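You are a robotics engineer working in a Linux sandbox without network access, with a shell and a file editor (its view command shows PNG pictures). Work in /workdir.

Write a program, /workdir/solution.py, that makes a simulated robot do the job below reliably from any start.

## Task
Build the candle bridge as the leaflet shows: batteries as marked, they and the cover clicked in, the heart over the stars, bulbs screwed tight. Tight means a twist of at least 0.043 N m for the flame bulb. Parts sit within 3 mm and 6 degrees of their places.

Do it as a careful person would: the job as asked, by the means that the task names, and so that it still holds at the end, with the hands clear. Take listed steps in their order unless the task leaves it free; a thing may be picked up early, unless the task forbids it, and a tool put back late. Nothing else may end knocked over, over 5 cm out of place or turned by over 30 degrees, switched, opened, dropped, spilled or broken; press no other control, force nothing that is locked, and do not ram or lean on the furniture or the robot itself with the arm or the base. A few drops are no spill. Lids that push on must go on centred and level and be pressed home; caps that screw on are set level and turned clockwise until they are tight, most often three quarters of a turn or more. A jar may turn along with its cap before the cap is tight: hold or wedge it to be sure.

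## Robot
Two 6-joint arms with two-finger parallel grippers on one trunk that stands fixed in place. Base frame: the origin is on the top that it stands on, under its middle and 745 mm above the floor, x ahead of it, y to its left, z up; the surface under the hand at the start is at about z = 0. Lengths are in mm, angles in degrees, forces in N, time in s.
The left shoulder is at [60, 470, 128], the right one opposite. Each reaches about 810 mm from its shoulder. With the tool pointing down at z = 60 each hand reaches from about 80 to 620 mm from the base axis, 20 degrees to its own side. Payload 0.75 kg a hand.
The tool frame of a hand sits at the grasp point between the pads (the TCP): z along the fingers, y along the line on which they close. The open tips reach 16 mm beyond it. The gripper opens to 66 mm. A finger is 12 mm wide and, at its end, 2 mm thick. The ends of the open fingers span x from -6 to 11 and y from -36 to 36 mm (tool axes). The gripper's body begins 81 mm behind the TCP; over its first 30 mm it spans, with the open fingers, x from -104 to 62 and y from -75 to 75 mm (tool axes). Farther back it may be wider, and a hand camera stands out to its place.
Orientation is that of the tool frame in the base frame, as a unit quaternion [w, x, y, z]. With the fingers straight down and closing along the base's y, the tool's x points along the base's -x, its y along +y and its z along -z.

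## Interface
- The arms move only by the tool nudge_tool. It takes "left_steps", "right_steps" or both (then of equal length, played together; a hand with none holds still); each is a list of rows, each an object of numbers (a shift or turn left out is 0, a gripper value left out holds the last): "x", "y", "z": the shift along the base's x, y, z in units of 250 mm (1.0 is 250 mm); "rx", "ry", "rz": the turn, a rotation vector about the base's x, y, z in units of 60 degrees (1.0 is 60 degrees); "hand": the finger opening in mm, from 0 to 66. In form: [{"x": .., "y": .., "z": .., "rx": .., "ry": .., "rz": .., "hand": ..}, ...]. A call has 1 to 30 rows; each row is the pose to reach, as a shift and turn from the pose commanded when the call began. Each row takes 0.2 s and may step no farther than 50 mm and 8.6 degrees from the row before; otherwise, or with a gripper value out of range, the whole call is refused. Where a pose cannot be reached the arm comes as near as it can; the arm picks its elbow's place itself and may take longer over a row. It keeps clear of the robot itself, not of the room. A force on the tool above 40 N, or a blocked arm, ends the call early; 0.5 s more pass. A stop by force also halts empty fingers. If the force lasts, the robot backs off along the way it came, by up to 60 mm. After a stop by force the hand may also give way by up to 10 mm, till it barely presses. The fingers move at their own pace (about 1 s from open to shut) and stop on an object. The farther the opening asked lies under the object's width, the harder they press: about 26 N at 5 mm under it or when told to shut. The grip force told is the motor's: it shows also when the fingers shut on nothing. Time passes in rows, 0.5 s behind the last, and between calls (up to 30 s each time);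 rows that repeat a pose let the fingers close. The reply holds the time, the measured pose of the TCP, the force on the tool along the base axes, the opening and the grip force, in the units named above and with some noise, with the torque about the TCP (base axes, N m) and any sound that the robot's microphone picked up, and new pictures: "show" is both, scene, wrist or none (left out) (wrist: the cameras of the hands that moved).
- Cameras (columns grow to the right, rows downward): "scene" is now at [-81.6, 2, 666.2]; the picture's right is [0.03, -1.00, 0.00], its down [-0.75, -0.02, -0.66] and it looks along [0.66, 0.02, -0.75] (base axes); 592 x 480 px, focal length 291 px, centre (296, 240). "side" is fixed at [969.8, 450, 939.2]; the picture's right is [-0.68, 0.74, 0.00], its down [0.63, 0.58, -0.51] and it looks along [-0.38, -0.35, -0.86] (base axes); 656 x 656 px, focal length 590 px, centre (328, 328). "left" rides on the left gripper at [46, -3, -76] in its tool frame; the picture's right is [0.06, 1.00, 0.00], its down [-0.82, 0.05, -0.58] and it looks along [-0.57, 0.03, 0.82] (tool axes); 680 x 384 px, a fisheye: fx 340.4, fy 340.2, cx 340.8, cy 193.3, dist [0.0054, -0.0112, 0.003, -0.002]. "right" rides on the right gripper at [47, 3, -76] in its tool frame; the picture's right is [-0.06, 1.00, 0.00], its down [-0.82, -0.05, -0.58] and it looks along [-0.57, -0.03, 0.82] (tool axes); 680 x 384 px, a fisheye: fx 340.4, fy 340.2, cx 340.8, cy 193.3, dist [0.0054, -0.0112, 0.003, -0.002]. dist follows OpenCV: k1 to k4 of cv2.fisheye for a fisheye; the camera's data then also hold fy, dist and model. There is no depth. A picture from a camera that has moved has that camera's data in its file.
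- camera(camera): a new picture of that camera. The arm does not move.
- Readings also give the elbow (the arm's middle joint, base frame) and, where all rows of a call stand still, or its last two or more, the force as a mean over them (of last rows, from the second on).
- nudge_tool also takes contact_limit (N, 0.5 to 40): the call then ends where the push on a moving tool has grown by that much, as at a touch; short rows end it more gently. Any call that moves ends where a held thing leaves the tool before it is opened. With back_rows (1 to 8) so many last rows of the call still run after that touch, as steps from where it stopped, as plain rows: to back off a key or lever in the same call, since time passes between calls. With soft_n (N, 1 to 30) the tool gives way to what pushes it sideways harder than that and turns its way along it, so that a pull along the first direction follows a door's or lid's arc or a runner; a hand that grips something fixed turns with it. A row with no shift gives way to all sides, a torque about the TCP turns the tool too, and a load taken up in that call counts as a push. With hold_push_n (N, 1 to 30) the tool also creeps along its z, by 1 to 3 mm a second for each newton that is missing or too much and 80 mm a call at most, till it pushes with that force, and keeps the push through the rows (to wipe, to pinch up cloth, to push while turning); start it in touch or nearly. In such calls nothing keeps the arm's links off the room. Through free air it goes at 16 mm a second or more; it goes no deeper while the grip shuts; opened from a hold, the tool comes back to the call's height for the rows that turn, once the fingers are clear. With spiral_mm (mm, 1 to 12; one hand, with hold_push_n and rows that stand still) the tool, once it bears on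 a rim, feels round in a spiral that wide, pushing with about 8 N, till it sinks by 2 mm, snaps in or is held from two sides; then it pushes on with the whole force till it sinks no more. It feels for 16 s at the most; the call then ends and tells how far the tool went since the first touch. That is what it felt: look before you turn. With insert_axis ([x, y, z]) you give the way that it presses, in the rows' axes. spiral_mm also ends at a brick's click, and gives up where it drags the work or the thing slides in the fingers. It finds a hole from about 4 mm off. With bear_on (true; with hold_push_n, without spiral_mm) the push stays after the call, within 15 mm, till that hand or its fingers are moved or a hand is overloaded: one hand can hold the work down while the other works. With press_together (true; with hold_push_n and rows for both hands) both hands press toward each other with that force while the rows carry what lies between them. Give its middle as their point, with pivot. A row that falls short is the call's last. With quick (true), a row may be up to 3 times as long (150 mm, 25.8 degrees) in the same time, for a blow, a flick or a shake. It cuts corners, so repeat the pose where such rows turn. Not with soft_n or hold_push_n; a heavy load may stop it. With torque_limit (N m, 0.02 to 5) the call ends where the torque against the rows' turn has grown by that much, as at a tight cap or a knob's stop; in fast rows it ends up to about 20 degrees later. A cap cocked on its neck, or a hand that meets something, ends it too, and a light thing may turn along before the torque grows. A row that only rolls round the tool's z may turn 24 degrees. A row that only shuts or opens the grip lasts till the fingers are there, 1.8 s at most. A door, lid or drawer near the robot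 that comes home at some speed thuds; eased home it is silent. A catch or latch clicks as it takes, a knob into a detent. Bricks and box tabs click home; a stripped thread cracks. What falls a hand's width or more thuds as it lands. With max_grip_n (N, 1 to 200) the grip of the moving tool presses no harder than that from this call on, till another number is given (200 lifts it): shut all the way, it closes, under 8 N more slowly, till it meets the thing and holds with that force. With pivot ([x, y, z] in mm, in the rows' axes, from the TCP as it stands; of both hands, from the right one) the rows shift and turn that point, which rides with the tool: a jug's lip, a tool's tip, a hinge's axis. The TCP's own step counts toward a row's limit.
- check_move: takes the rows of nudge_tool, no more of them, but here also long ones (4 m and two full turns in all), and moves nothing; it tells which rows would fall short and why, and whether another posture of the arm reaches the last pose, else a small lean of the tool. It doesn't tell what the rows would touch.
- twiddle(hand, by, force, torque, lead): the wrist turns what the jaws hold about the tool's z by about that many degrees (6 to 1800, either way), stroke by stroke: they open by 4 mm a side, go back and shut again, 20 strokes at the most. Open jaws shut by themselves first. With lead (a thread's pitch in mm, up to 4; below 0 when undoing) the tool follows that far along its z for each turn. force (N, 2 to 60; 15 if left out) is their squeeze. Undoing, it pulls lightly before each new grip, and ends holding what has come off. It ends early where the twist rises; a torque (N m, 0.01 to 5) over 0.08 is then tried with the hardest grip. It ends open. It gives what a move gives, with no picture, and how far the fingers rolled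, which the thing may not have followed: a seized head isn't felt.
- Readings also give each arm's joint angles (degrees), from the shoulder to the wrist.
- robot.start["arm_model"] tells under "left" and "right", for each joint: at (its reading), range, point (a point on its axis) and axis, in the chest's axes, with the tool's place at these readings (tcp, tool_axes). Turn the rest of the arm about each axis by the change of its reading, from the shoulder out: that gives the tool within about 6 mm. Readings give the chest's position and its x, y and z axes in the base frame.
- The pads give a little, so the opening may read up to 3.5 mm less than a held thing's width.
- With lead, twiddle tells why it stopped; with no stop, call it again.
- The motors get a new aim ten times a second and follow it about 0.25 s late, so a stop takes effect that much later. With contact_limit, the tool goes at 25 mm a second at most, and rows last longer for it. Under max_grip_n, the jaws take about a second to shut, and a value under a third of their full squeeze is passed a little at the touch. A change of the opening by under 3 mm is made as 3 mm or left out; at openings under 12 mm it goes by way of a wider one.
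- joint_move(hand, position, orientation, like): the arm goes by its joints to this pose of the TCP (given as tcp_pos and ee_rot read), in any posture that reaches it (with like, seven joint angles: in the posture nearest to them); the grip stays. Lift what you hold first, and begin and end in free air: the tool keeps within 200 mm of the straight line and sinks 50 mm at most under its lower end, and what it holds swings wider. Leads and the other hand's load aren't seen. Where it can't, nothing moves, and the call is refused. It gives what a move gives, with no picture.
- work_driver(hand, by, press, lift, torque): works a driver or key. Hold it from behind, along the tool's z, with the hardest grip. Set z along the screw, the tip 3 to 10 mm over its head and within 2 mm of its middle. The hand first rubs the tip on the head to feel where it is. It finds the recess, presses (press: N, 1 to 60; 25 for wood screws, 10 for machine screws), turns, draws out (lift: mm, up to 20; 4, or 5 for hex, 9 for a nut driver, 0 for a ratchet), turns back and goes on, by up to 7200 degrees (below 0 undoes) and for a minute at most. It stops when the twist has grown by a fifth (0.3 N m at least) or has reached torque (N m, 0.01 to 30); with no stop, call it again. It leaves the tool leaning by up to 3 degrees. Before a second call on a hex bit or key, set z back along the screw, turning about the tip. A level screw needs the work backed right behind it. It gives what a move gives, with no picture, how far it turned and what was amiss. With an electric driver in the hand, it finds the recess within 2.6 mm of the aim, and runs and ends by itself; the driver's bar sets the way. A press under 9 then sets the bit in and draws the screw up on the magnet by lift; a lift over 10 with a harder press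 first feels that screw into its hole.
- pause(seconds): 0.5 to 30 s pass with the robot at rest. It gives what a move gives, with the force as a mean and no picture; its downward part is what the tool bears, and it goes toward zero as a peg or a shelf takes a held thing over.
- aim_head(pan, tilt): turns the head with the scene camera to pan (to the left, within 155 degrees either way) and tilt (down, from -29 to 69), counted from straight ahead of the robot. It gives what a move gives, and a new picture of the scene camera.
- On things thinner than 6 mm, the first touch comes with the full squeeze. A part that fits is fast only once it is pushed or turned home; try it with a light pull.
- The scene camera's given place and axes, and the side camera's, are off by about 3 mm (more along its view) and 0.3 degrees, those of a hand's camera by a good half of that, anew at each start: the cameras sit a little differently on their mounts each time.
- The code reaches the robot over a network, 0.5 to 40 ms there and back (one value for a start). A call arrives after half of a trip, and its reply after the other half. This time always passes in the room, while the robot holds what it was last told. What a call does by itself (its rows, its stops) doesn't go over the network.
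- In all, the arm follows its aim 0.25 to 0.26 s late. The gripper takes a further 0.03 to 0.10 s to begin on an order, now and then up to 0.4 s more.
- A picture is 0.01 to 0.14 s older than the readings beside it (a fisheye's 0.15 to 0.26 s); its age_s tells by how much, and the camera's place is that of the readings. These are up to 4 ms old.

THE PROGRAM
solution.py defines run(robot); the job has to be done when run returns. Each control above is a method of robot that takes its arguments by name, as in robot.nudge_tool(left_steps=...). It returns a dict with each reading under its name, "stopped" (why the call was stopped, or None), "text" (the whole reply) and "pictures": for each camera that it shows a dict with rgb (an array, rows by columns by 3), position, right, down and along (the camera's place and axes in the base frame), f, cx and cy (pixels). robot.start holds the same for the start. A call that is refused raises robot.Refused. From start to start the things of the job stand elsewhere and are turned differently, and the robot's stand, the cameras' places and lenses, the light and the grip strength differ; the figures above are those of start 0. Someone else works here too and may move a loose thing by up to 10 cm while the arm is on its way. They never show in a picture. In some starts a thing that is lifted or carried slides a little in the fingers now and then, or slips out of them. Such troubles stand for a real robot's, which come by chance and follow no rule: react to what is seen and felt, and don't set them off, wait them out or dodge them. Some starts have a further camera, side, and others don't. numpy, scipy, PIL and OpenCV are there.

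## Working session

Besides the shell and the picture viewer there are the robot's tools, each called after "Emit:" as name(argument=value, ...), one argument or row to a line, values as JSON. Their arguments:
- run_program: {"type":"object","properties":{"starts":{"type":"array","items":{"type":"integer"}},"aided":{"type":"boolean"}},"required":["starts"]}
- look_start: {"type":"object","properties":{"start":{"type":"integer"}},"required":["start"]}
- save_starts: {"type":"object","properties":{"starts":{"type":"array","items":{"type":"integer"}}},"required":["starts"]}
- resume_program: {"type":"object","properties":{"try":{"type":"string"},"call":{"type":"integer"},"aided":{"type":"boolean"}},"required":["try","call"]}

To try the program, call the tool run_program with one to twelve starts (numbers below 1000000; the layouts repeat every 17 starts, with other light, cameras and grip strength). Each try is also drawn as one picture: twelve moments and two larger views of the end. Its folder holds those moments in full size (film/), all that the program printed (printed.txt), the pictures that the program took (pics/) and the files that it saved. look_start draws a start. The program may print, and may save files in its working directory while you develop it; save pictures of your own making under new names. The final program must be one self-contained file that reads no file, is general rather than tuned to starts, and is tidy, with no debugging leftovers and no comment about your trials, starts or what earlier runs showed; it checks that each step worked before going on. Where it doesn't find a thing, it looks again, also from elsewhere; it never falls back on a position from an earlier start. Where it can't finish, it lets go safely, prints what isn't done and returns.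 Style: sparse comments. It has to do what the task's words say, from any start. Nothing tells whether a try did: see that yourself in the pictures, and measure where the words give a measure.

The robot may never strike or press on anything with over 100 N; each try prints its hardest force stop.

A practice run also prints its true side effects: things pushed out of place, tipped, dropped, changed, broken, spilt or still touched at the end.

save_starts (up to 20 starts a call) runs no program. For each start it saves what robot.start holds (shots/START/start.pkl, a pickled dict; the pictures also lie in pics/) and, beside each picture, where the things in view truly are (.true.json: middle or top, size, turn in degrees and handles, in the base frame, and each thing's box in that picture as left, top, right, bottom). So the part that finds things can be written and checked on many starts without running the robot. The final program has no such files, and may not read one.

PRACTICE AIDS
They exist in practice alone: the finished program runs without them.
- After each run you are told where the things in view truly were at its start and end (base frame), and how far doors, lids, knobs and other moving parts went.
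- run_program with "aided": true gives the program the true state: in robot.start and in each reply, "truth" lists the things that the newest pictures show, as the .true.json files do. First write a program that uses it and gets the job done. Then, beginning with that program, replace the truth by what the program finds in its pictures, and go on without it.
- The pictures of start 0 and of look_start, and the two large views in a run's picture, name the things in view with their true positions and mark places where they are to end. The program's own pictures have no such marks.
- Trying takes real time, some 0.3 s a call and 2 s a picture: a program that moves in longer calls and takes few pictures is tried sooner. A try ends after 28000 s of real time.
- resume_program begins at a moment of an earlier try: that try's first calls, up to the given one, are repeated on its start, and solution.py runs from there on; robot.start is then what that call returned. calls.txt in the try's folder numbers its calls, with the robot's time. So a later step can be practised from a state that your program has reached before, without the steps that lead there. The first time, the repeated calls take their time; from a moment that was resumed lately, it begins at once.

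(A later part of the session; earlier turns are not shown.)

View /workdir/tmp/all_side0.png

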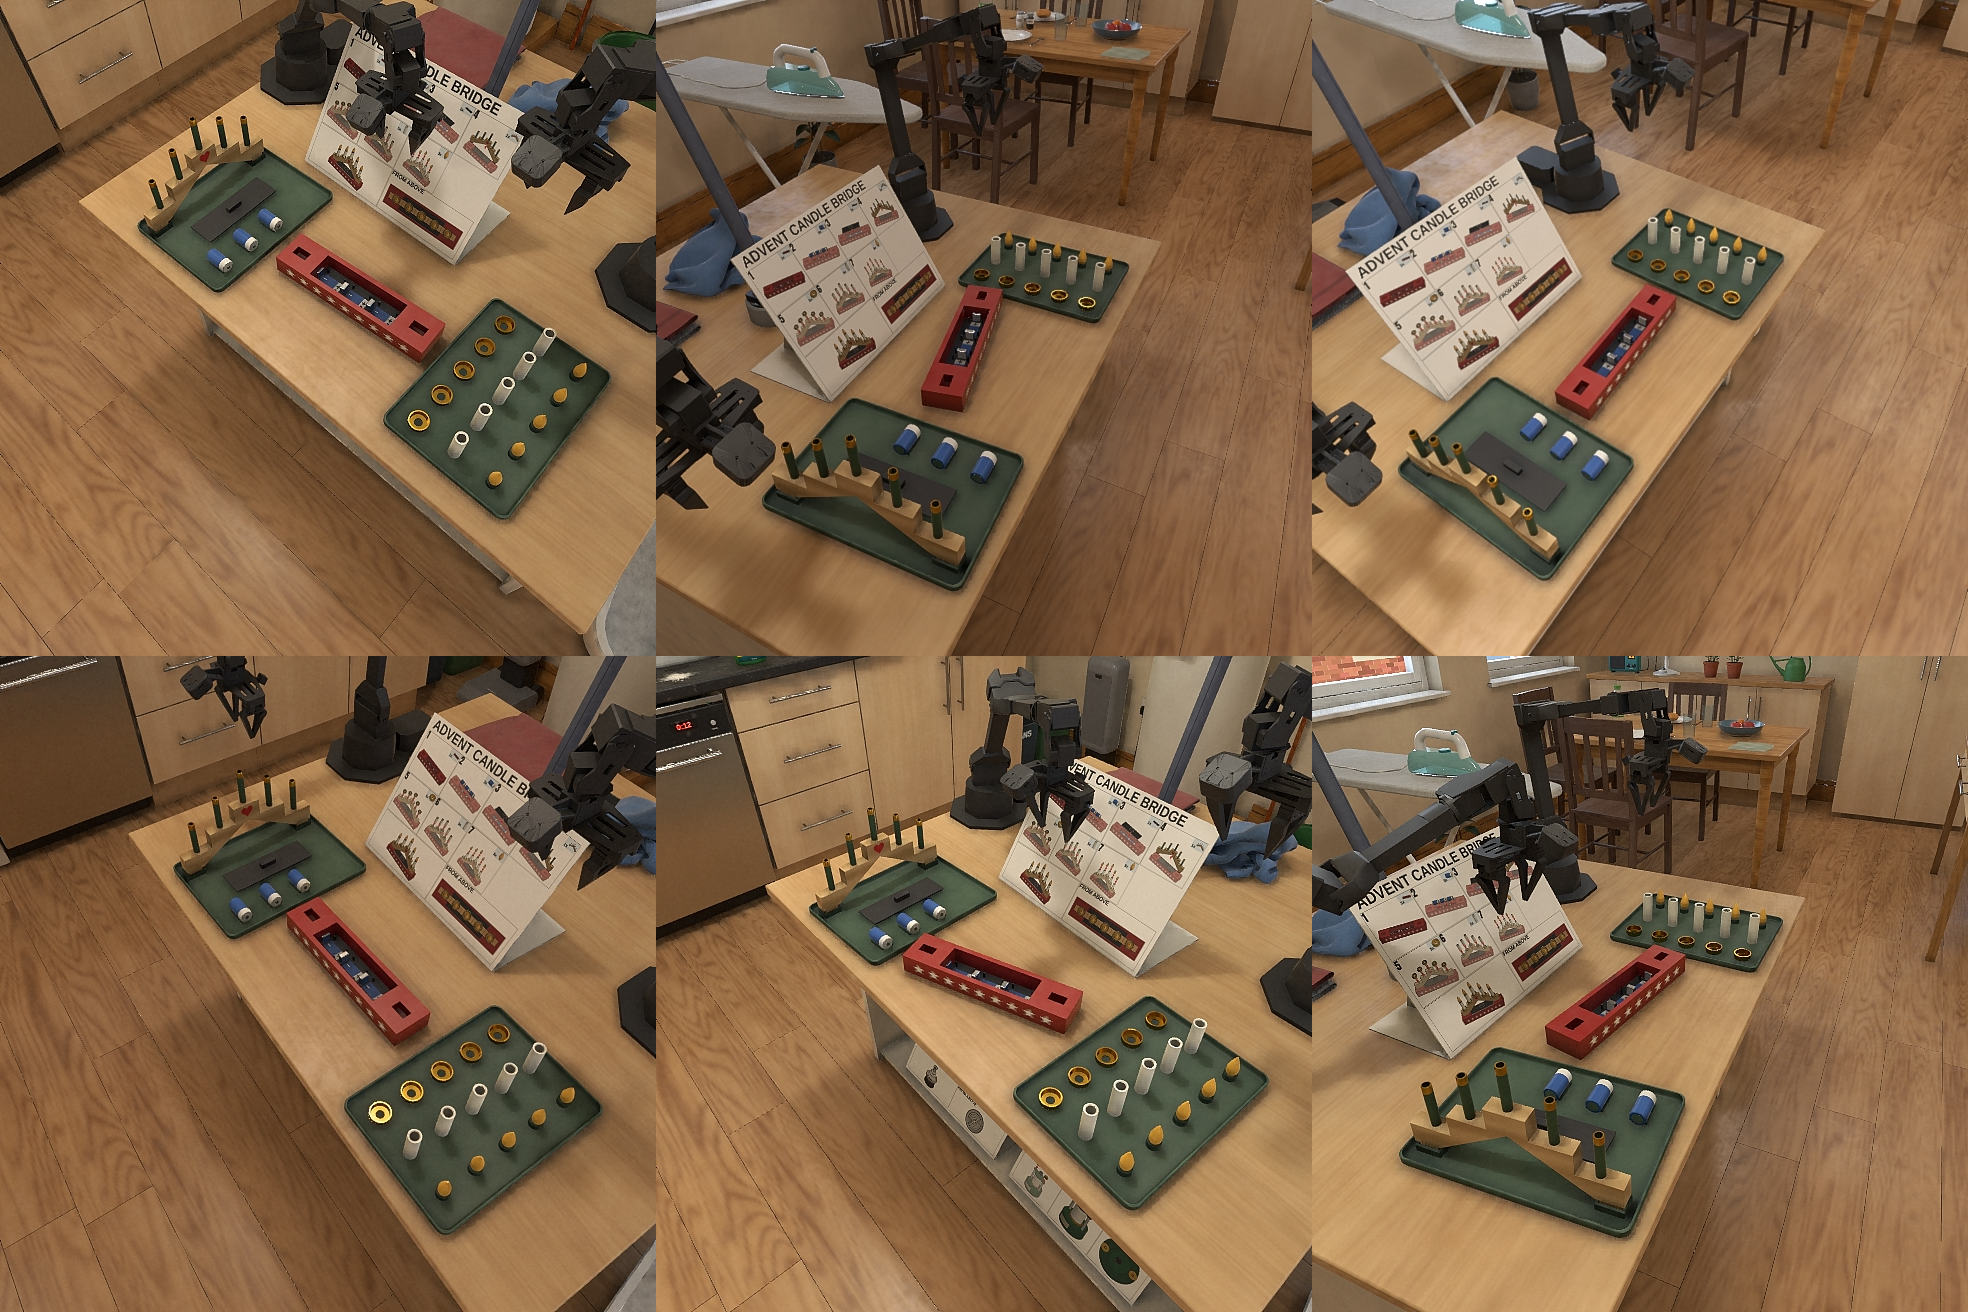

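```bash
cd /workdir; cat > dev/base0.py <<'E'
import numpy as np, cv2, pickle
from scipy.spatial.transform import Rotation as Rot
np.set_printoptions(precision=1, suppress=True, linewidth=200)
DOWN = np.diag([-1., 1., -1.])
def rz(a): return Rot.from_euler('z', a, degrees=True).as_matrix()
def ry(a): return Rot.from_euler('y', a, degrees=True).as_matrix()
def rx(a): return Rot.from_euler('x', a, degrees=True).as_matrix()
def quat(q): return Rot.from_quat([q[1], q[2], q[3], q[0]]).as_matrix()
def rv(R): return Rot.from_matrix(R).as_rotvec(degrees=True)
def mat(v): return Rot.from_rotvec(v, degrees=True).as_matrix()
def ori(yaw, tilt=0, az=None):
    az = yaw if az is None else az
    return rz(az) @ ry(-tilt) @ rz(yaw - az) @ DOWN
class Arm:
    def __init__(s, robot, side):
        s.r, s.side = robot, side
        s.read(robot.start)
        s.cp, s.cR = s.p.copy(), s.R.copy()
    def read(s, rep):
        s.rep = rep
        s.p = np.array(rep[s.side + '_tcp_pos'], float)
        s.R = quat(rep[s.side + '_ee_rot'])
        s.f = np.array(rep[s.side + '_wrist_force'])
        s.o = rep[s.side + '_opening']
    def go(s, p=None, R=None, hand=None, step=40, turn=8, hold=0, **kw):
        p = s.cp if p is None else np.array(p, float)
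        R = s.cR if R is None else R
        while True:
            d, w = p - s.cp, rv(R @ s.cR.T)
            n = max(1, int(np.ceil(max(np.linalg.norm(d) / step, np.linalg.norm(w) / turn))))
            m = min(n, 30 - hold)
            rows = []
            for i in list(range(1, m + 1)) + [m] * hold:
                a, b = d * i / n / 250, w * i / n / 60
                row = dict(x=a[0], y=a[1], z=a[2], rx=b[0], ry=b[1], rz=b[2])
                if hand is not None: row['hand'] = hand
                rows.append({k: float(v) for k, v in row.items()})
            rep = s.r.nudge_tool(**{s.side + '_steps': rows}, **kw)
            s.cp = s.cp + d * m / n; s.cR = mat(w * m / n) @ s.cR
            s.read(rep)
            print(s.side, 'cmd', s.cp, 'err', s.p - s.cp, rv(s.R @ s.cR.T), 'f', s.f, 'o', s.o, 'q', np.array(rep[s.side + '_joint angles']), rep['stopped'])
            if m == n or rep['stopped']: return rep
    def pic(s, name=None):
        rep = s.r.camera(camera=s.side)
        if name: pickle.dump(rep, open(name + '.pkl', 'wb'))
        return rep
E
cat > dev/e1.py <<'E'
def run(robot):
    L, R = Arm(robot, 'left'), Arm(robot, 'right')
    R.go([300, -200, 330]); R.go([380, -420, 330])
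    print(R.rep['text'])
    L.go([400, 250, 300]); 
    L.go([400, 150, 280], ori(-90)); L.go([400, 150, 260], ori(-170)); 
    L.go([380, 60, 230], ori(-180, 20)); r = L.pic('a0'); print(r['text'])
    L.go([350, 150, 200], ori(-180, 25)); L.pic('a1')
    L.go([350, 0, 200], ori(-180, 25)); L.pic('a2')
    L.go([400, 150, 260], ori(-100))
    L.go([450, 120, 130], ori(-90, 10, -45)); L.pic('a3')
    L.go([450, 100, 80], ori(-90, 10, -45)); L.pic('a4')
    L.go([450, 100, 130], ori(0, 10, -45)); L.pic('a5')
    L.go([470, 70, 70], ori(0, 15, -45)); L.pic('a6')
    L.go([470, 190, 70], ori(0, 5, -45)); L.pic('a7')
    L.go([400, 309, 130], ori(0)); 
    L.go([400, 309, 60], ori(0)); L.pic('a8')
    L.go([400, 384, 110], ori(0)); L.pic('a9')
    L.go([400, 459, 110], ori(0)); L.go([400, 459, 70], ori(0)); L.pic('a10')
    L.go([400, 459, 200], ori(0));
    R.go([450, -200, 330]); R.go([450, -185, 130]); R.pic('a11')
    R.go([450, -185, 60]); R.pic('a12')
    R.go([450, -185, 130]); R.go([470, -200, 130], ori(-90)); R.pic('a13')
    R.go([470, -200, 280], ori(-90)); R.go([470, -240, 260], ori(-90, 10)); R.pic('a14')
    R.go([470, -346, 240], ori(0)); R.pic('a15')
    R.go([350, -346, 240], ori(0)); R.pic('a16')
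    robot.camera(camera='scene')
    print(robot.camera(camera='side').get('truth'))
E
cat dev/base0.py dev/e1.py > solution.py
```

```text
(no output)
```

Emit:
run_program(
  starts=[0],
  aided=true,
)

```text
start 0: the program ran to its end; ended at 45 s after 48 calls; force stops 0; side effects: none; picture: runs/003_start0/film.png
truly, at the start (base frame, mm): candle plinth middle [472.0, 70.0, 21.0], turned 94.0 degrees; stepped arch middle [475.0, -346.0, 101.0], turned -179.0 degrees; drip ring middle [590.0, 308.0, 10.0], turned 90.0 degrees; candle sleeve middle [590.0, 383.0, 37.0], turned 90.0 degrees; drip ring middle [526.0, 308.0, 10.0], turned 90.0 degrees; candle sleeve middle [526.0, 383.0, 37.0], turned 90.0 degrees; drip ring middle [462.0, 309.0, 10.0], turned 90.0 degrees; candle sleeve middle [462.0, 384.0, 37.0], turned 90.0 degrees; drip ring middle [398.0, 309.0, 10.0], turned 90.0 degrees; candle sleeve middle [398.0, 384.0, 37.0], turned 90.0 degrees; drip ring middle [334.0, 309.0, 10.0], turned 90.0 degrees; candle sleeve middle [334.0, 384.0, 37.0], turned 90.0 degrees; blue battery middle [589.0, -185.0, 17.0], turned 91.0 degrees; blue battery middle [519.0, -185.0, 17.0], turned 91.0 degrees; blue battery middle [449.0, -186.0, 17.0], turned 91.0 degrees; battery cover middle [474.0, -269.0, 15.0], turned -179.0 degrees
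truly, at the end (base frame, mm): candle plinth middle [472.0, 70.0, 21.0], turned 94.0 degrees; stepped arch middle [475.0, -346.0, 101.0], turned -179.0 degrees; drip ring middle [590.0, 308.0, 10.0], turned 90.0 degrees; candle sleeve middle [590.0, 383.0, 37.0], turned 90.0 degrees; drip ring middle [526.0, 308.0, 10.0], turned 90.0 degrees; candle sleeve middle [526.0, 383.0, 37.0], turned 90.0 degrees; drip ring middle [462.0, 309.0, 10.0], turned 90.0 degrees; candle sleeve middle [462.0, 384.0, 37.0], turned 90.0 degrees; drip ring middle [398.0, 309.0, 10.0], turned 90.0 degrees; candle sleeve middle [398.0, 384.0, 37.0], turned 90.0 degrees; drip ring middle [334.0, 309.0, 10.0], turned 90.0 degrees; candle sleeve middle [334.0, 384.0, 37.0], turned 90.0 degrees; blue battery middle [589.0, -185.0, 17.0], turned 91.0 degrees; blue battery middle [519.0, -185.0, 17.0], turned 91.0 degrees; blue battery middle [449.0, -186.0, 17.0], turned 91.0 degrees; battery cover middle [474.0, -269.0, 15.0], turned -179.0 degrees
.  116.8] None
right cmd [ 470. -346.  240.] err [-10.6 -44.6  -0.6] [ 1.   0.5 -0.2] f [11.1  2.3  3.8] o 66.0 q [10.7  9.8  0.  75.4  1.1 95.2 11. ] None
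right cmd [ 350. -346.  240.] err [ -9.1 -43.1   3.9] [ 1.1  0.3 -0.2] f [6.8 1.5 4.6] o 66.0 q [ 15.3 -12.6   0.  100.8   1.2  91.9  15.5] None
[{'name': 'candle plinth', 'centre': [472.0, 70.0, 21.0], 'size': [336.0, 76.0, 42.0], 'yaw': 94.0, 'tilt': 0, 'foot_top_z': [0.0, 42.0]}, {'name': 'stepped arch', 'centre': [475.0, -346.0, 101.0], 'size': [310.0, 24.0, 193.0], 'yaw': -179.0, 'tilt': 0, 'foot_top_z': [4.0, 197.0]}, {'name': 'drip ring', 'centre': [590.0, 308.0, 10.0], 'size': [36.0, 36.0, 12.0], 'yaw': 90.0, 'tilt': 0, 'foot_top_z': [4.0, 16.0]}, {'name': 'candle sleeve', 'centre': [590.0, 383.0, 37.0], 'size': [22.0, 22.0, 65.0], 'yaw': 90.0, 'tilt': 0, 'foot_top_z': [4.0, 69.0]}, {'name': 'drip ring', 'centre': [526.0, 308.0, 10.0], 'size': [36.0, 36.0, 12.0], 'yaw': 90.0, 'tilt': 0, 'foot_top_z': [4.0, 16.0]}, {'name': 'candle sleeve', 'centre': [526.0, 383.0, 37.0], 'size': [22.0, 22.0, 65.0], 'yaw': 90.0, 'tilt': 0, 'foot_top_z': [4.0, 69.0]}, {'name': 'drip ring', 'centre': [462.0, 309.0, 10.0], 'size': [36.0, 36.0, 12.0], 'yaw': 90.0, 'tilt': 0, 'foot_top_z': [4.0, 16.0]}, {'name': 'candle sleeve', 'centre': [462.0, 384.0, 37.0], 'size': [22.0, 22.0, 65.0], 'yaw': 90.0, 'tilt': 0, 'foot_top_z': [4.0, 69.0]}, {'name': 'drip ring', 'centre': [398.0, 309.0, 10.0], 'size': [36.0, 36.0, 12.0], 'yaw': 90.0, 'tilt': 0, 'foot_top_z': [4.0, 16.0]}, {'name': 'candle sleeve', 'centre': [398.0, 384.0, 37.0], 'size': [22.0, 22.0, 65.0], 'yaw': 90.0, 'tilt': 0, 'foot_top_z': [4.0, 69.0]}, {'name': 'drip ring', 'centre': [334.0, 309.0, 10.0], 'size': [36.0, 36.0, 12.0], 'yaw': 90.0, 'tilt': 0, 'foot_top_z': [4.0, 16.0]}, {'name': 'candle sleeve', 'centre': [334.0, 384.0, 37.0], 'size': [22.0, 22.0, 65.0], 'yaw': 90.0, 'tilt': 0, 'foot_top_z': [4.0, 69.0]}, {'name': 'blue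 battery', 'centre': [589.0, -185.0, 17.0], 'size': [50.0, 26.0, 26.0], 'yaw': 91.0, 'tilt': 5, 'foot_top_z': [3.0, 31.0]}, {'name': 'blue battery', 'centre': [519.0, -185.0, 17.0], 'size': [50.0, 26.0, 26.0], 'yaw': 91.0, 'tilt': 5, 'foot_top_z': [3.0, 31.0]}, {'name': 'blue battery', 'centre': [449.0, -186.0, 17.0], 'size': [50.0, 26.0, 26.0], 'yaw': 91.0, 'tilt': 5, 'foot_top_z': [3.0, 31.0]}, {'name': 'battery cover', 'centre': [474.0, -269.0, 15.0], 'size': [190.0, 60.0, 21.0], 'yaw': -179.0, 'tilt': 0, 'foot_top_z': [4.0, 25.0]}]
```

```bash
cd /workdir; ls runs/003_start0 runs/003_start0/pics | head -80; grep -v "^\[{" runs/003_start0/printed.txt | cut -c1-220 | head -90
```

```text
runs/003_start0:
a0.pkl
a1.pkl
a10.pkl
a11.pkl
a12.pkl
a13.pkl
a14.pkl
a15.pkl
a16.pkl
a2.pkl
a3.pkl
a4.pkl
a5.pkl
a6.pkl
a7.pkl
a8.pkl
a9.pkl
calls.txt
film
film.png
pics
printed.txt
solution.py

runs/003_start0/pics:
000_left.json
000_left.png
000_right.json
000_right.png
000_scene.json
000_scene.png
000_side.json
000_side.png
008_left.json
008_left.png
010_left.json
010_left.png
013_left.json
013_left.png
016_left.json
016_left.png
019_left.json
019_left.png
021_left.json
021_left.png
023_left.json
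023_left.png
026_left.json
026_left.png
029_left.json
029_left.png
031_left.json
031_left.png
035_left.json
035_left.png
039_right.json
039_right.png
042_right.json
042_right.png
045_right.json
045_right.png
049_right.json
049_right.png
051_right.json
051_right.png
054_right.json
054_right.png
055_scene.json
055_scene.png
056_side.json
056_side.png
right cmd [ 300. -200.  330.] err [4.7 4.1 2.2] [ 0.1  0.1 -0.2] f [7.6 9.1 6.5] o 66.0 q [ 48.2   6.4   0.   61.6   0.  113.   48.1] None
right cmd [ 380. -420.  330.] err [ 2.9 -1.8  5.3] [ 0.7  0.2 -0.2] f [-8.8 -1.4 -6.6] o 66.0 q [  8.5  -2.2   0.   71.7   0.  111.3   8.5] None
t: 3.5
left_tcp_pos: [311.0, 280.3, 312.0]
left_ee_rot: [-0.005, 0.001, 1.0, 0.005]
left_wrist_force: [-4.0, 2.9, -4.1]
left_torque: [-0.1, -0.22, 0.0]
left_opening: 66.0
left_gripper_force: 0.0
left_joint angles: [37.1, -6.0, 0.0, 80.7, -0.1, 106.2, 37.0]
left_elbow: [82.2, 453.1, 433.2]
right_tcp_pos: [382.9, -421.8, 335.3]
right_ee_rot: [-0.006, 0.0, 1.0, -0.002]
right_wrist_force: [-8.8, -1.4, -6.6]
right_torque: [-0.02, -0.23, -0.07]
right_opening: 66.0
right_gripper_force: 0.1
right_joint angles: [8.5, -2.2, 0.0, 71.7, 0.0, 111.3, 8.5]
right_elbow: [107.9, -463.0, 430.0]
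right joints allow a turn about the tool's z of: [160.0, -180.0]
chest position: [0.0, -0.0, 127.8]
chest axes: [[1.0, 0.0, 0.0], [0.0, 1.0, 0.0], [0.0, 0.0, 1.0]]
head pan, tilt: [1.5, 48.4]
left cmd [400. 250. 300.] err [-1.6 -0.5 -0.2] [0.1 0.3 0.1] f [-10.3   6.9  -9.4] o 66.0 q [ 33.1  12.3   0.   60.1  -0.1 108.8  33.1] None
left cmd [400. 150. 280.] err [-0.5  0.7 -1.8] [0.1 1.4 0.6] f [-8.3  7.7 -6.4] o 66.0 q [ 42.9  27.3   0.   41.    0.9 112.7 -46.2] None
left cmd [400. 150. 260.] err [  2.1  -1.9 -11.1] [1.5 2.3 0.3] f [ 14.8 -14.4   8.1] o 66.0 q [  43.1   27.2    0.    47.1    0.4  108.4 -126.4] None
left cmd [380.  60. 230.] err [ 9.9 46.6 15.5] [ 1.6 -9.4  5. ] f [ 0.  -1.2  1.6] o 66.0 q [  44.8   43.7    0.    18.9    8.8  124.7 -125.5] None
taken
left cmd [350. 150. 200.] err [12.  47.7  7.8] [ 3.2 -8.4  4.8] f [12.1 -8.2  3.6] o 66.0 q [  37.6   18.8    0.    69.9    9.4  105.1 -135.7] None
left cmd [350.   0. 200.] err [10.4 65.8 12.4] [ 2.2 -9.3  4.7] f [-3.5  2.9  0.5] o 66.0 q [  48.9   50.2    0.    14.1   14.   125.7 -118.8] None
left cmd [400. 150. 260.] err [ 8.6 63.5  6.4] [10.1 -0.8  4.4] f [ 12.2 -10.6   5.8] o 66.0 q [ 40.   21.1   0.   54.2  -8.6 110.9 -58.2] None
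left cmd [450. 120. 130.] err [ 6.7 66.2 16.1] [9.6 0.7 5.9] f [ 1.6 -2.1  3.9] o 66.0 q [ 38.3  24.3   0.   71.9  -6.7  80.6 -45.5] None
left cmd [450. 100.  80.] err [ 6.9 67.1 16.2] [9.4 0.9 6.2] f [ 1.5 -1.2  4.3] o 66.0 q [ 39.9  28.7   0.   74.4  -6.7  74.  -42.8] None
left cmd [450. 100. 130.] err [ 5.2 68.6 -1.6] [ 1.9 12.1  3.5] f [ 5.7 -4.2 -2.3] o 66.0 q [34.6 30.   0.  66.1  6.9 85.  37.9] None
left cmd [470.  70.  70.] err [ 5.6 69.8 17.5] [ 0.4 11.2  3.5] f [ 1.7 -1.4  4.1] o 66.0 q [35.5 33.8  0.  67.8  8.2 72.8 37.9] None
left cmd [470. 190.  70.] err [ 5.7 69.1  4.7] [ 0.7 11.5  5. ] f [13.3 -5.9 -2. ] o 66.0 q [24.4 29.3  0.  77.7  6.  78.8 28.1] None
left cmd [400. 309. 130.] err [ 8.5 64.9  8.1] [ 0.8 10.8  5.6] f [10.3 -2.7  0.6] o 66.0 q [14.1  9.6  0.  95.8  2.3 85.2 19.3] None
left cmd [400. 309.  60.] err [ 6.2 67.2 19.1] [ 0.7 10.1  5.5] f [ 1.  -0.5  3.6] o 66.0 q [ 13.9  12.6   0.  103.5   2.3  73.8  18.6] None
left cmd [400. 384. 110.] err [ 2.6 64.2  5.6] [ 0.7 11.5  5.5] f [ 0.3  0.  -6. ] o 66.0 q [  3.3   8.3   0.  102.2   0.5  81.2   8.7] None
left cmd [400. 459. 110.] err [ 3.  64.4  9.6] [ 0.3 10.9  5.6] f [-5.8 -1.  -3. ] o 66.0 q [ -8.1   8.3   0.  101.3  -1.4  81.3  -2.2] None
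left cmd [400. 459.  70.] err [ 5.4 65.  18.7] [ 0.6 10.   5.4] f [ 0.8 -0.7  4.3] o 66.0 q [ -8.1  10.3   0.  104.8  -1.5  74.9  -2.3] None
left cmd [400. 459. 200.] err [ 6.5 66.7  5.9] [ 0.3 11.5  5.4] f [ 0.4  0.3 -4.6] o 66.0 q [-8.3  6.1  0.  87.4 -1.5 98.  -3. ] None
right cmd [ 450. -200.  330.] err [-11.1 -41.    2.8] [0.7 0.1 0.2] f [-11.3  -5.6  -9.6] o 66.0 q [ 31.1  29.5   0.   25.4   0.2 125.8  30.7] None
right cmd [ 450. -185.  130.] err [-14.9 -44.1   7.9] [ 0.9 -0.1 -0. ] f [1.4 1.  3.8] o 66.0 q [32.6 18.6  0.  82.1  0.2 79.6 32.3] None
right cmd [ 450. -185.   60.] err [-14.2 -43.    6.9] [ 0.9 -0.2 -0. ] f [0.1 0.5 4.1] o 66.0 q [32.7 22.7  0.  89.9  0.2 67.6 32.4] None
right cmd [ 450. -185.  130.] err [-17.1 -44.5  -9.5] [-0.   1.3 -0. ] f [ 1.5  1.1 -6.3] o 66.0 q [32.8 20.   0.  83.4  0.2 78.5 32.5] None
right cmd [ 470. -200.  130.] err [-18.1 -42.5   3.1] [-1.  -0.5  0.3] f [-9.7 -5.5 -2.5] o 66.0 q [ 30.6  20.1   0.   80.8  -1.1  79.2 120.5] None
right cmd [ 470. -200.  280.] err [-13.3 -40.3   1. ] [-1.  -0.5 -0.3] f [-11.1  -7.   -8.1] o 66.0 q [ 30.6  24.2   0.   45.6  -1.2 110.3 120.5] None
right cmd [ 470. -240.  260.] err [-13.7 -36.7  -4.9] [-1.4  0.6  0.5] f [14.6  9.5  6.2] o 66.0 q [ 30.3  22.3   0.   54.7 -10.1 109.  116.8] None
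right cmd [ 470. -346.  240.] err [-10.6 -44.6  -0.6] [ 1.   0.5 -0.2] f [11.1  2.3  3.8] o 66.0 q [10.7  9.8  0.  75.4  1.1 95.2 11. ] None
right cmd [ 350. -346.  240.] err [ -9.1 -43.1   3.9] [ 1.1  0.3 -0.2] f [6.8 1.5 4.6] o 66.0 q [ 15.3 -12.6   0.  100.8   1.2  91.9  15.5] None
```

```bash
cd /workdir; cat > dev/mont.py <<'E'
import sys,cv2,numpy as np
# usage: mont.py out cols scale files...
out,cols,sc=sys.argv[1],int(sys.argv[2]),float(sys.argv[3])
ims=[]
for f in sys.argv[4:]:
    crop=None
    if ':' in f: f,c=f.split(':'); crop=[int(v) for v in c.split(',')]
    im=cv2.imread(f)
    if crop: im=im[crop[1]:crop[3],crop[0]:crop[2]]
    im=cv2.resize(im,None,fx=sc,fy=sc,interpolation=cv2.INTER_CUBIC if sc>1 else cv2.INTER_AREA)
    cv2.putText(im,f.split('/')[-1][:-4],(3,12),0,0.45,(0,255,0),1)
    ims.append(im)
H=max(i.shape[0] for i in ims);W=max(i.shape[1] for i in ims)
ims=[cv2.copyMakeBorder(i,0,H-i.shape[0],0,W-i.shape[1],0) for i in ims]
while len(ims)%cols: ims.append(ims[0]*0)
cv2.imwrite(out,np.vstack([np.hstack(ims[i:i+cols]) for i in range(0,len(ims),cols)]))
E
P=runs/003_start0/pics; python3 dev/mont.py tmp/a.png 2 1.3 $P/008_left.png $P/013_left.png $P/016_left.png $P/019_left.png $P/021_left.png $P/023_left.png;  python3 dev/mont.py tmp/b.png 2 1.3 $P/029_left.png $P/031_left.png $P/042_right.png $P/045_right.png $P/049_right.png $P/051_right.png
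```

```text
(no output)
```

View /workdir/tmp/a.png

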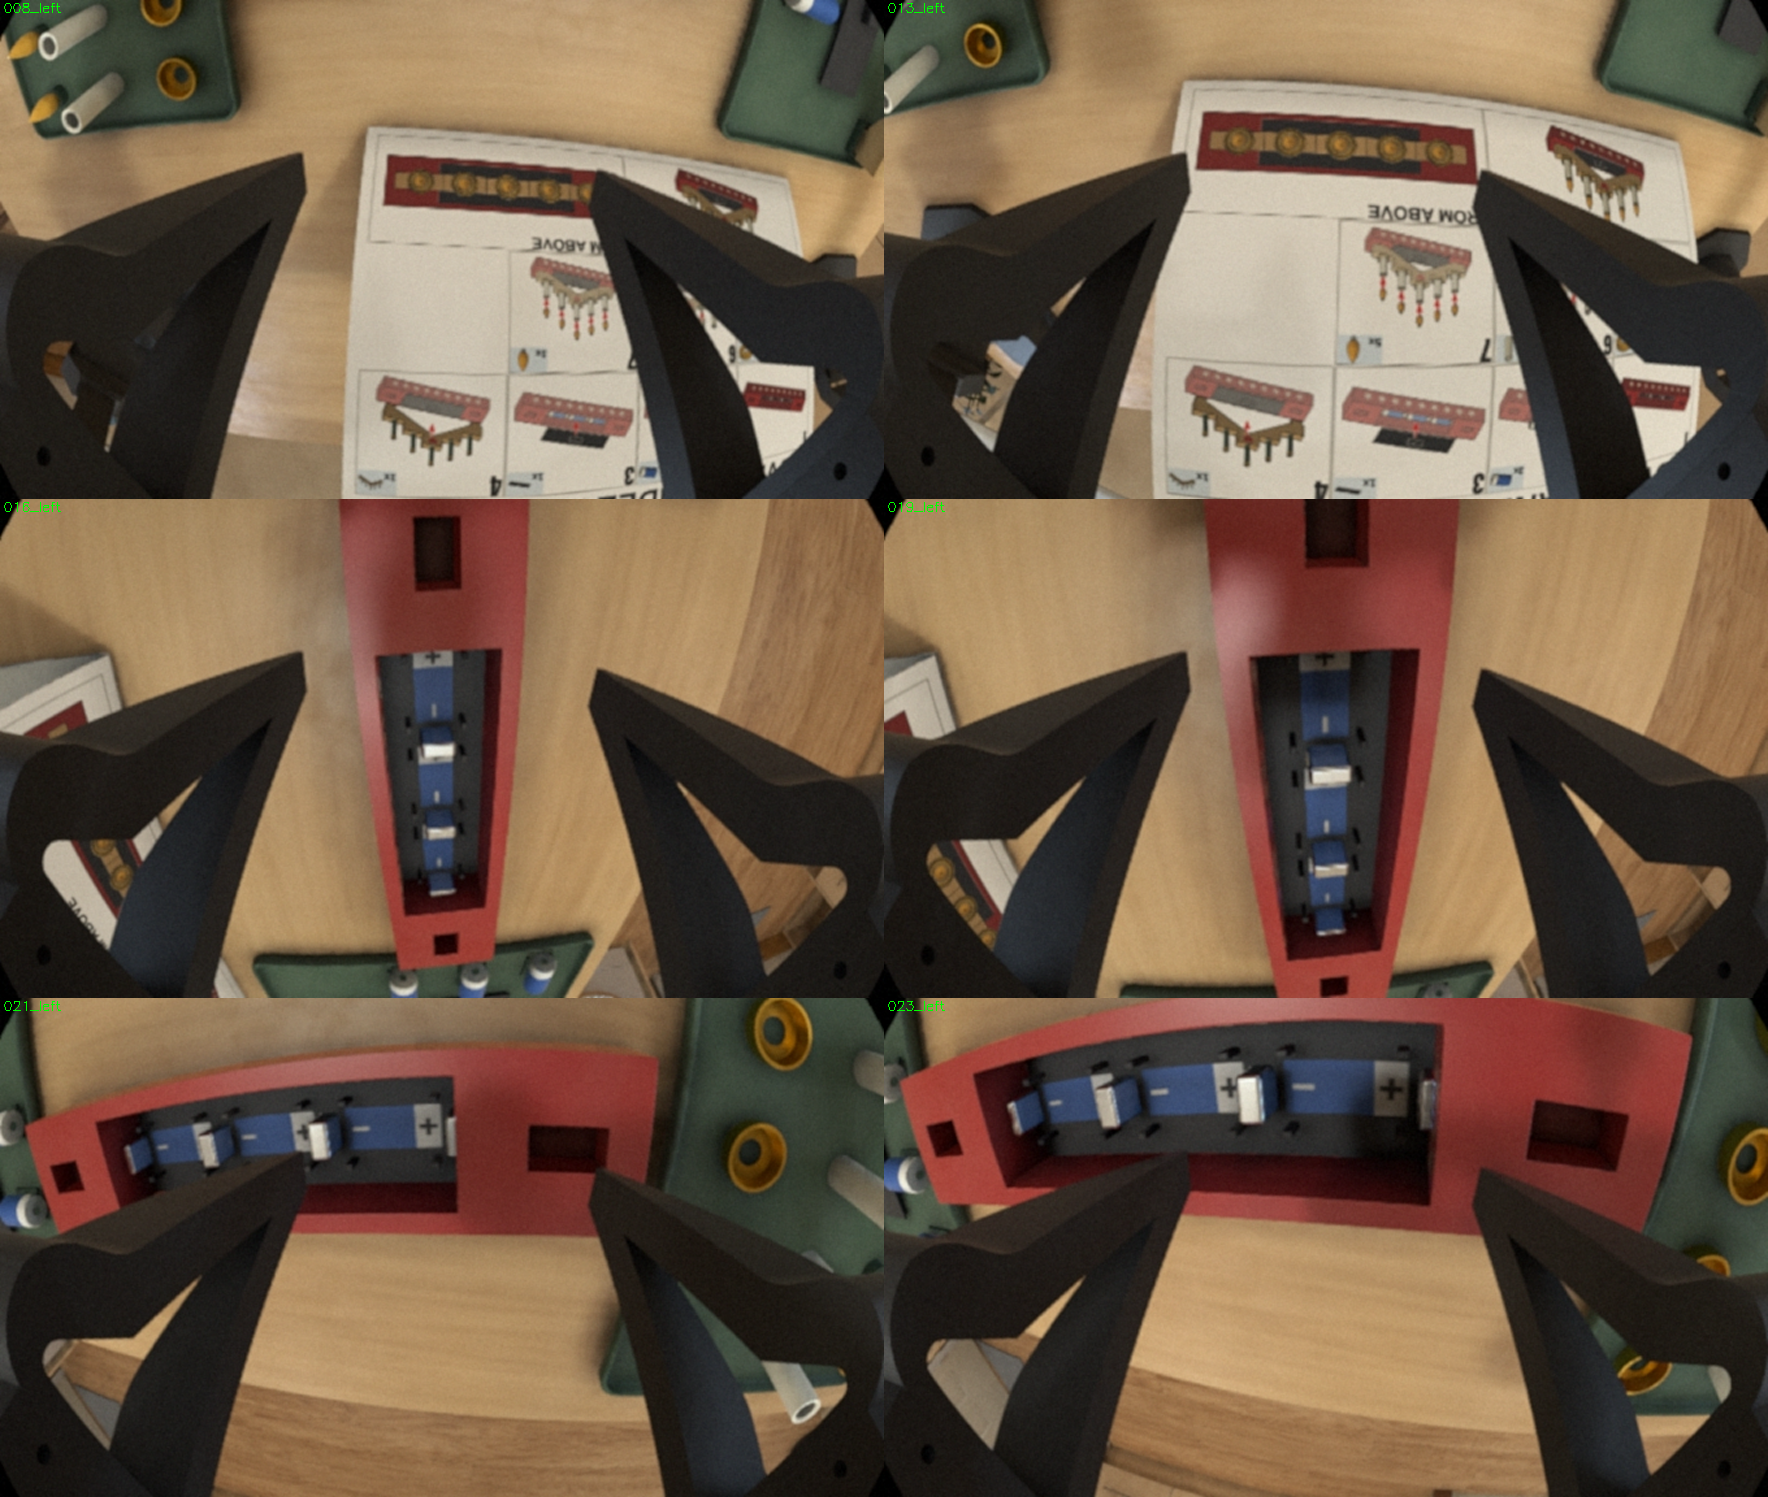

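View /workdir/tmp/b.png

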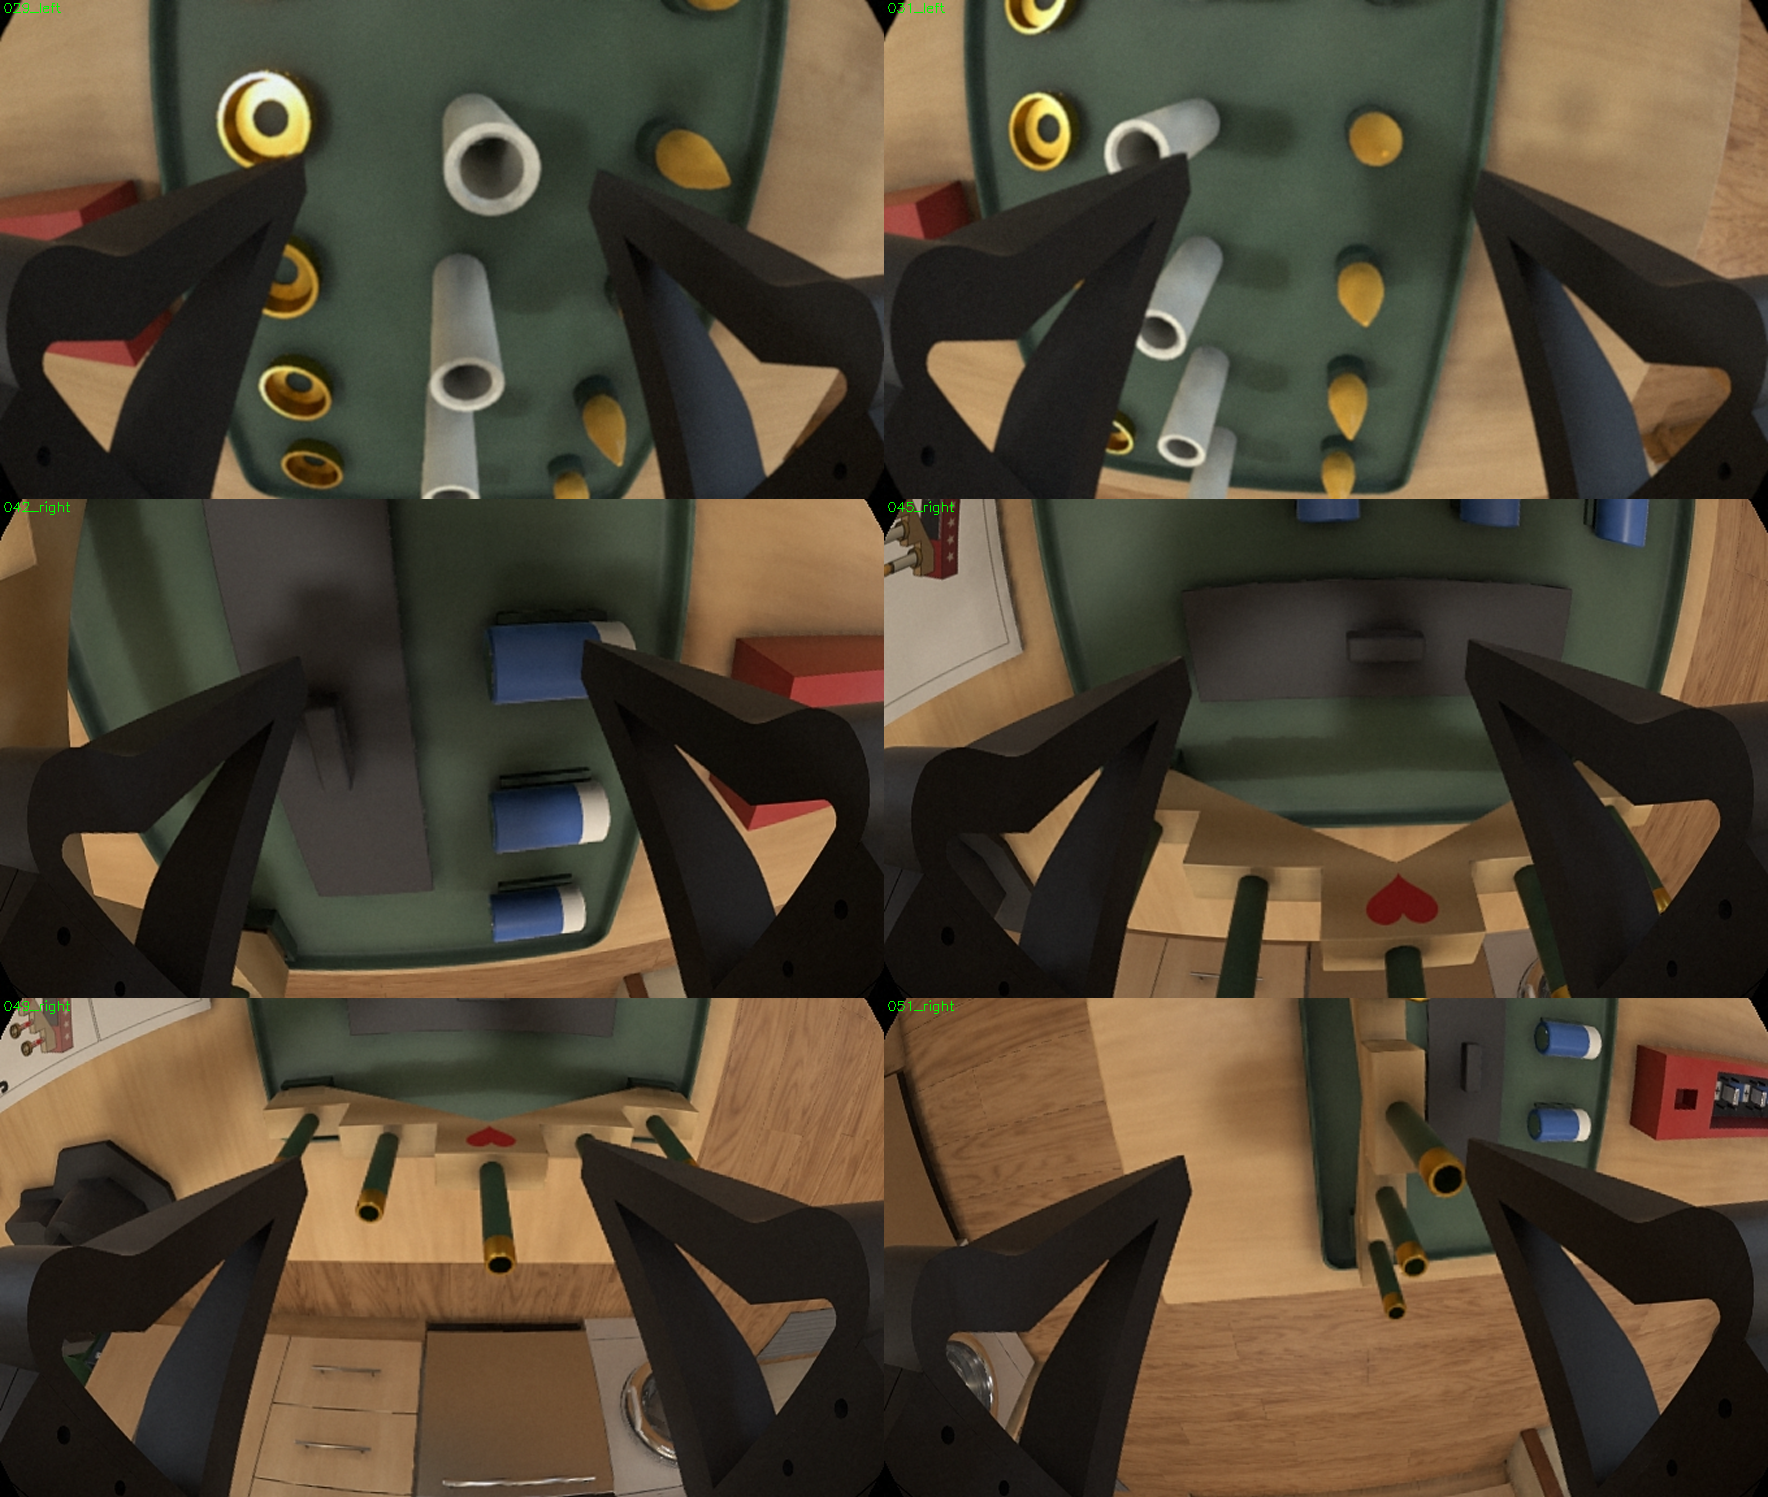

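```bash
cd /workdir; cat > dev/leaf.py <<'E'
import pickle,numpy as np,cv2
ims=[]
for s,c in [(1,None),(2,None),(7,None),(13,None),(8,None)]:
    st=pickle.load(open(f'shots/{s}/start.pkl','rb'))
    ims.append(st['pictures']['side']['rgb'][:,:,::-1])
im=ims[0]
H=cv2.getPerspectiveTransform(np.float32([[76,261],[223,165],[290,287],[177,401]]),np.float32([[0,0],[900,0],[900,640],[0,640]]))
a=cv2.warpPerspective(im,H,(900,640),flags=cv2.INTER_CUBIC)
b=cv2.imread('runs/003_start0/pics/010_left.png')[::-1,::-1]
c=cv2.imread('runs/003_start0/pics/013_left.png')[::-1,::-1]
c=cv2.resize(c[0:340,40:500],(900,640),interpolation=cv2.INTER_CUBIC)
cv2.imwrite('tmp/a.png',np.hstack([a,c]))
E
python3 dev/leaf.py
```

```text
(no output)
```

View /workdir/tmp/a.png

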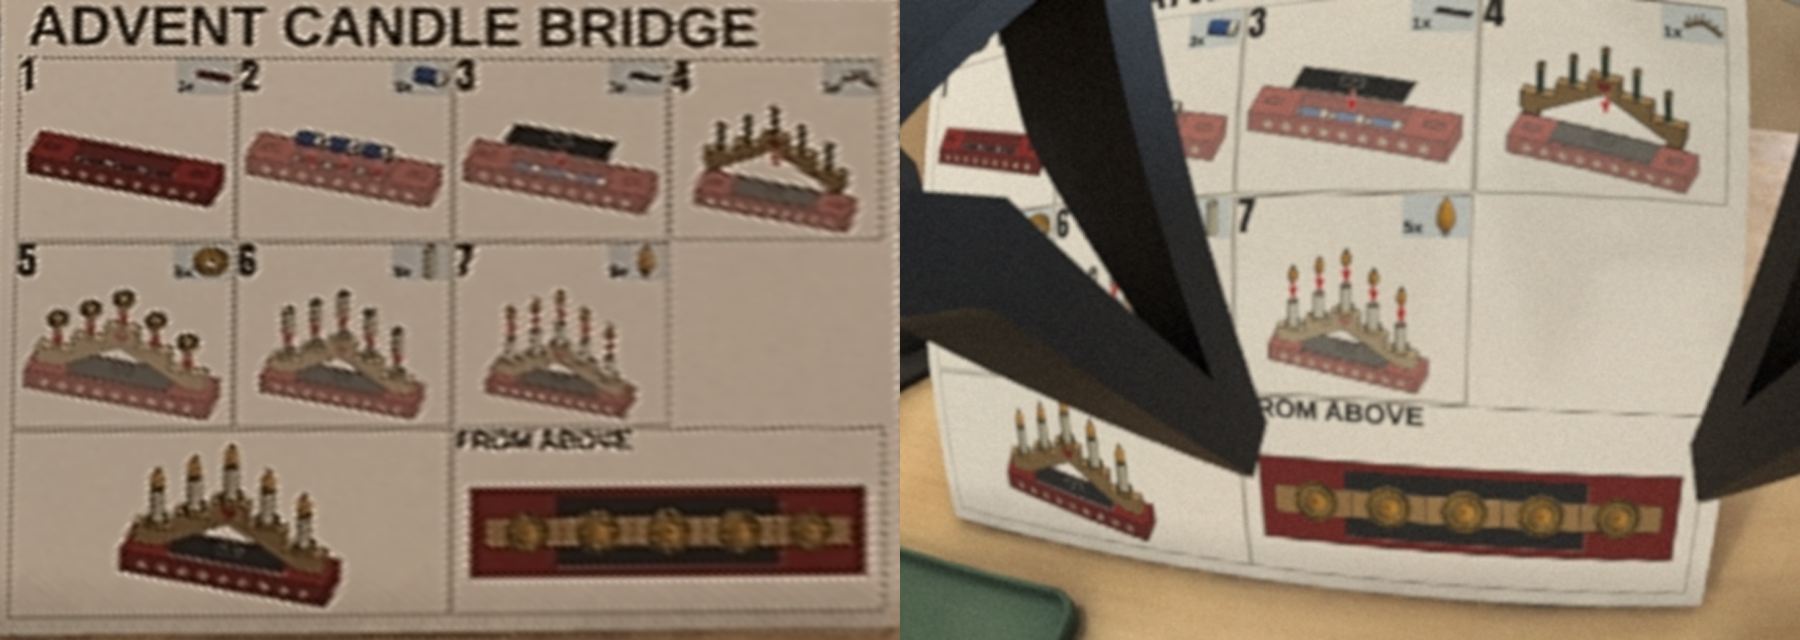

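```bash
cd /workdir
cat > dev/e2.py <<'E'
SH = {'left': np.array([60, 470, 128.]), 'right': np.array([60, -470, 128.])}
def reach(side, p, R):
    w = np.array(p) - 199.7 * R[:, 2] - SH[side]
    d = np.linalg.norm(w)
    if d > 600: return False
    el = np.arcsin(w[2] / d) - np.arccos((d * d + 300 ** 2 - 305.9 ** 2) / (2 * d * 300))
    az = np.arctan2(w[1], w[0])
    f = np.array([np.cos(el) * np.cos(az), np.cos(el) * np.sin(az), np.sin(el)])
    return np.degrees(np.arccos(f @ R[:, 2])) < 124
def run(robot):
    L, R = Arm(robot, 'left'), Arm(robot, 'right')
    n = [0]
    def view(A, p, Rm, pic=True, **k):
        if not reach(A.side, p, Rm): print('SKIP', p); return
        A.go(p, Rm, **k)
        if pic: A.pic('v%02d' % n[0]); print('pic', n[0]); n[0] += 1
    view(R, [300, -200, 330], ori(0), False); view(R, [380, -420, 330], ori(0), False)
    view(L, [400, 250, 250], ori(0), False)
    view(L, [490, 130, 150], ori(0, 0), False)
    view(L, [490, 130, 80], ori(0, 0))
    view(L, [500, 70, 80], ori(0, 15, -45))
    view(L, [500, 0, 80], ori(0, 30, -45))
    view(L, [470, 70, 90], ori(0, 30, 0))
    view(L, [450, 70, 75], ori(0, 45, 0))
    view(L, [470, 70, 160], ori(0, 15, -45))
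    view(L, [470, 130, 90], ori(-86, 0))
    view(L, [475, 60, 80], ori(-86, 15, -86))
    view(L, [475, 70, 160], ori(-86, 15, -86))
    view(L, [470, 200, 80], ori(-86, 0))
    view(L, [420, 150, 150], ori(-140, 0), False)
    view(L, [440, 130, 100], ori(-170, 0))
    view(L, [420, 150, 150], ori(-90, 0), False)
    view(L, [420, 200, 150], ori(0, 0), False)
    view(L, [470, 130, 100], ori(0, 0))
    log = []
    for ax in range(3):
        for d in [2] * 8 + [-2] * 14 + [2] * 6:
            p = L.cp.copy(); p[ax] += d
            L.go(p); log.append((ax, L.cp.copy(), L.p.copy(), L.R.copy(), L.f.copy(), L.rep['left_joint angles']))
        L.pic('v%02d' % n[0]); n[0] += 1
    pickle.dump(log, open('steps.pkl', 'wb'))
    for o in (40, 25, 12, 0):
        L.go(hand=o, hold=5); L.pic('f%02d' % o)
    L.go(hand=66, hold=5)
    view(L, [340, 309, 150], ori(0), False)
    view(L, [340, 309, 45], ori(0))
    view(L, [340, 309, 120], ori(0), False)
    view(L, [340, 384, 100], ori(0))
    view(L, [340, 459, 100], ori(0), False)
    view(L, [334, 459, 65], ori(0))
    view(L, [300, 459, 65], ori(0, 45))
    view(L, [300, 459, 130], ori(0, 45), False)
    view(L, [300, 384, 100], ori(0, 45))
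    view(L, [300, 309, 100], ori(0, 45), False)
    view(L, [310, 309, 50], ori(0, 45))
    view(L, [340, 384, 200], ori(0))
    view(R, [400, -250, 280], ori(0), False)
    view(R, [450, -185, 200], ori(0))
    view(R, [470, -185, 60], ori(0))
    view(R, [450, -185, 120], ori(0), False)
    view(R, [470, -185, 120], ori(90))
    view(R, [500, -185, 60], ori(90))
    view(R, [450, -185, 140], ori(0), False)
    view(R, [470, -240, 120], ori(0, 20))
    view(R, [450, -185, 140], ori(0), False)
    view(R, [470, -200, 140], ori(-90))
    view(R, [470, -200, 200], ori(-90, 15))
    view(R, [470, -200, 260], ori(0), False)
    view(R, [470, -346, 260], ori(0))
    view(R, [470, -480, 260], ori(45), False)
    view(R, [470, -480, 230], ori(90))
    view(R, [470, -500, 160], ori(90, 35))
    view(R, [470, -420, 160], ori(90, 45))
    view(R, [360, -420, 90], ori(90, 45))
    view(R, [360, -480, 260], ori(90, 0), False)
    robot.camera(camera='scene')
E
cat dev/base0.py dev/e2.py > solution.py
```

```text
(no output)
```

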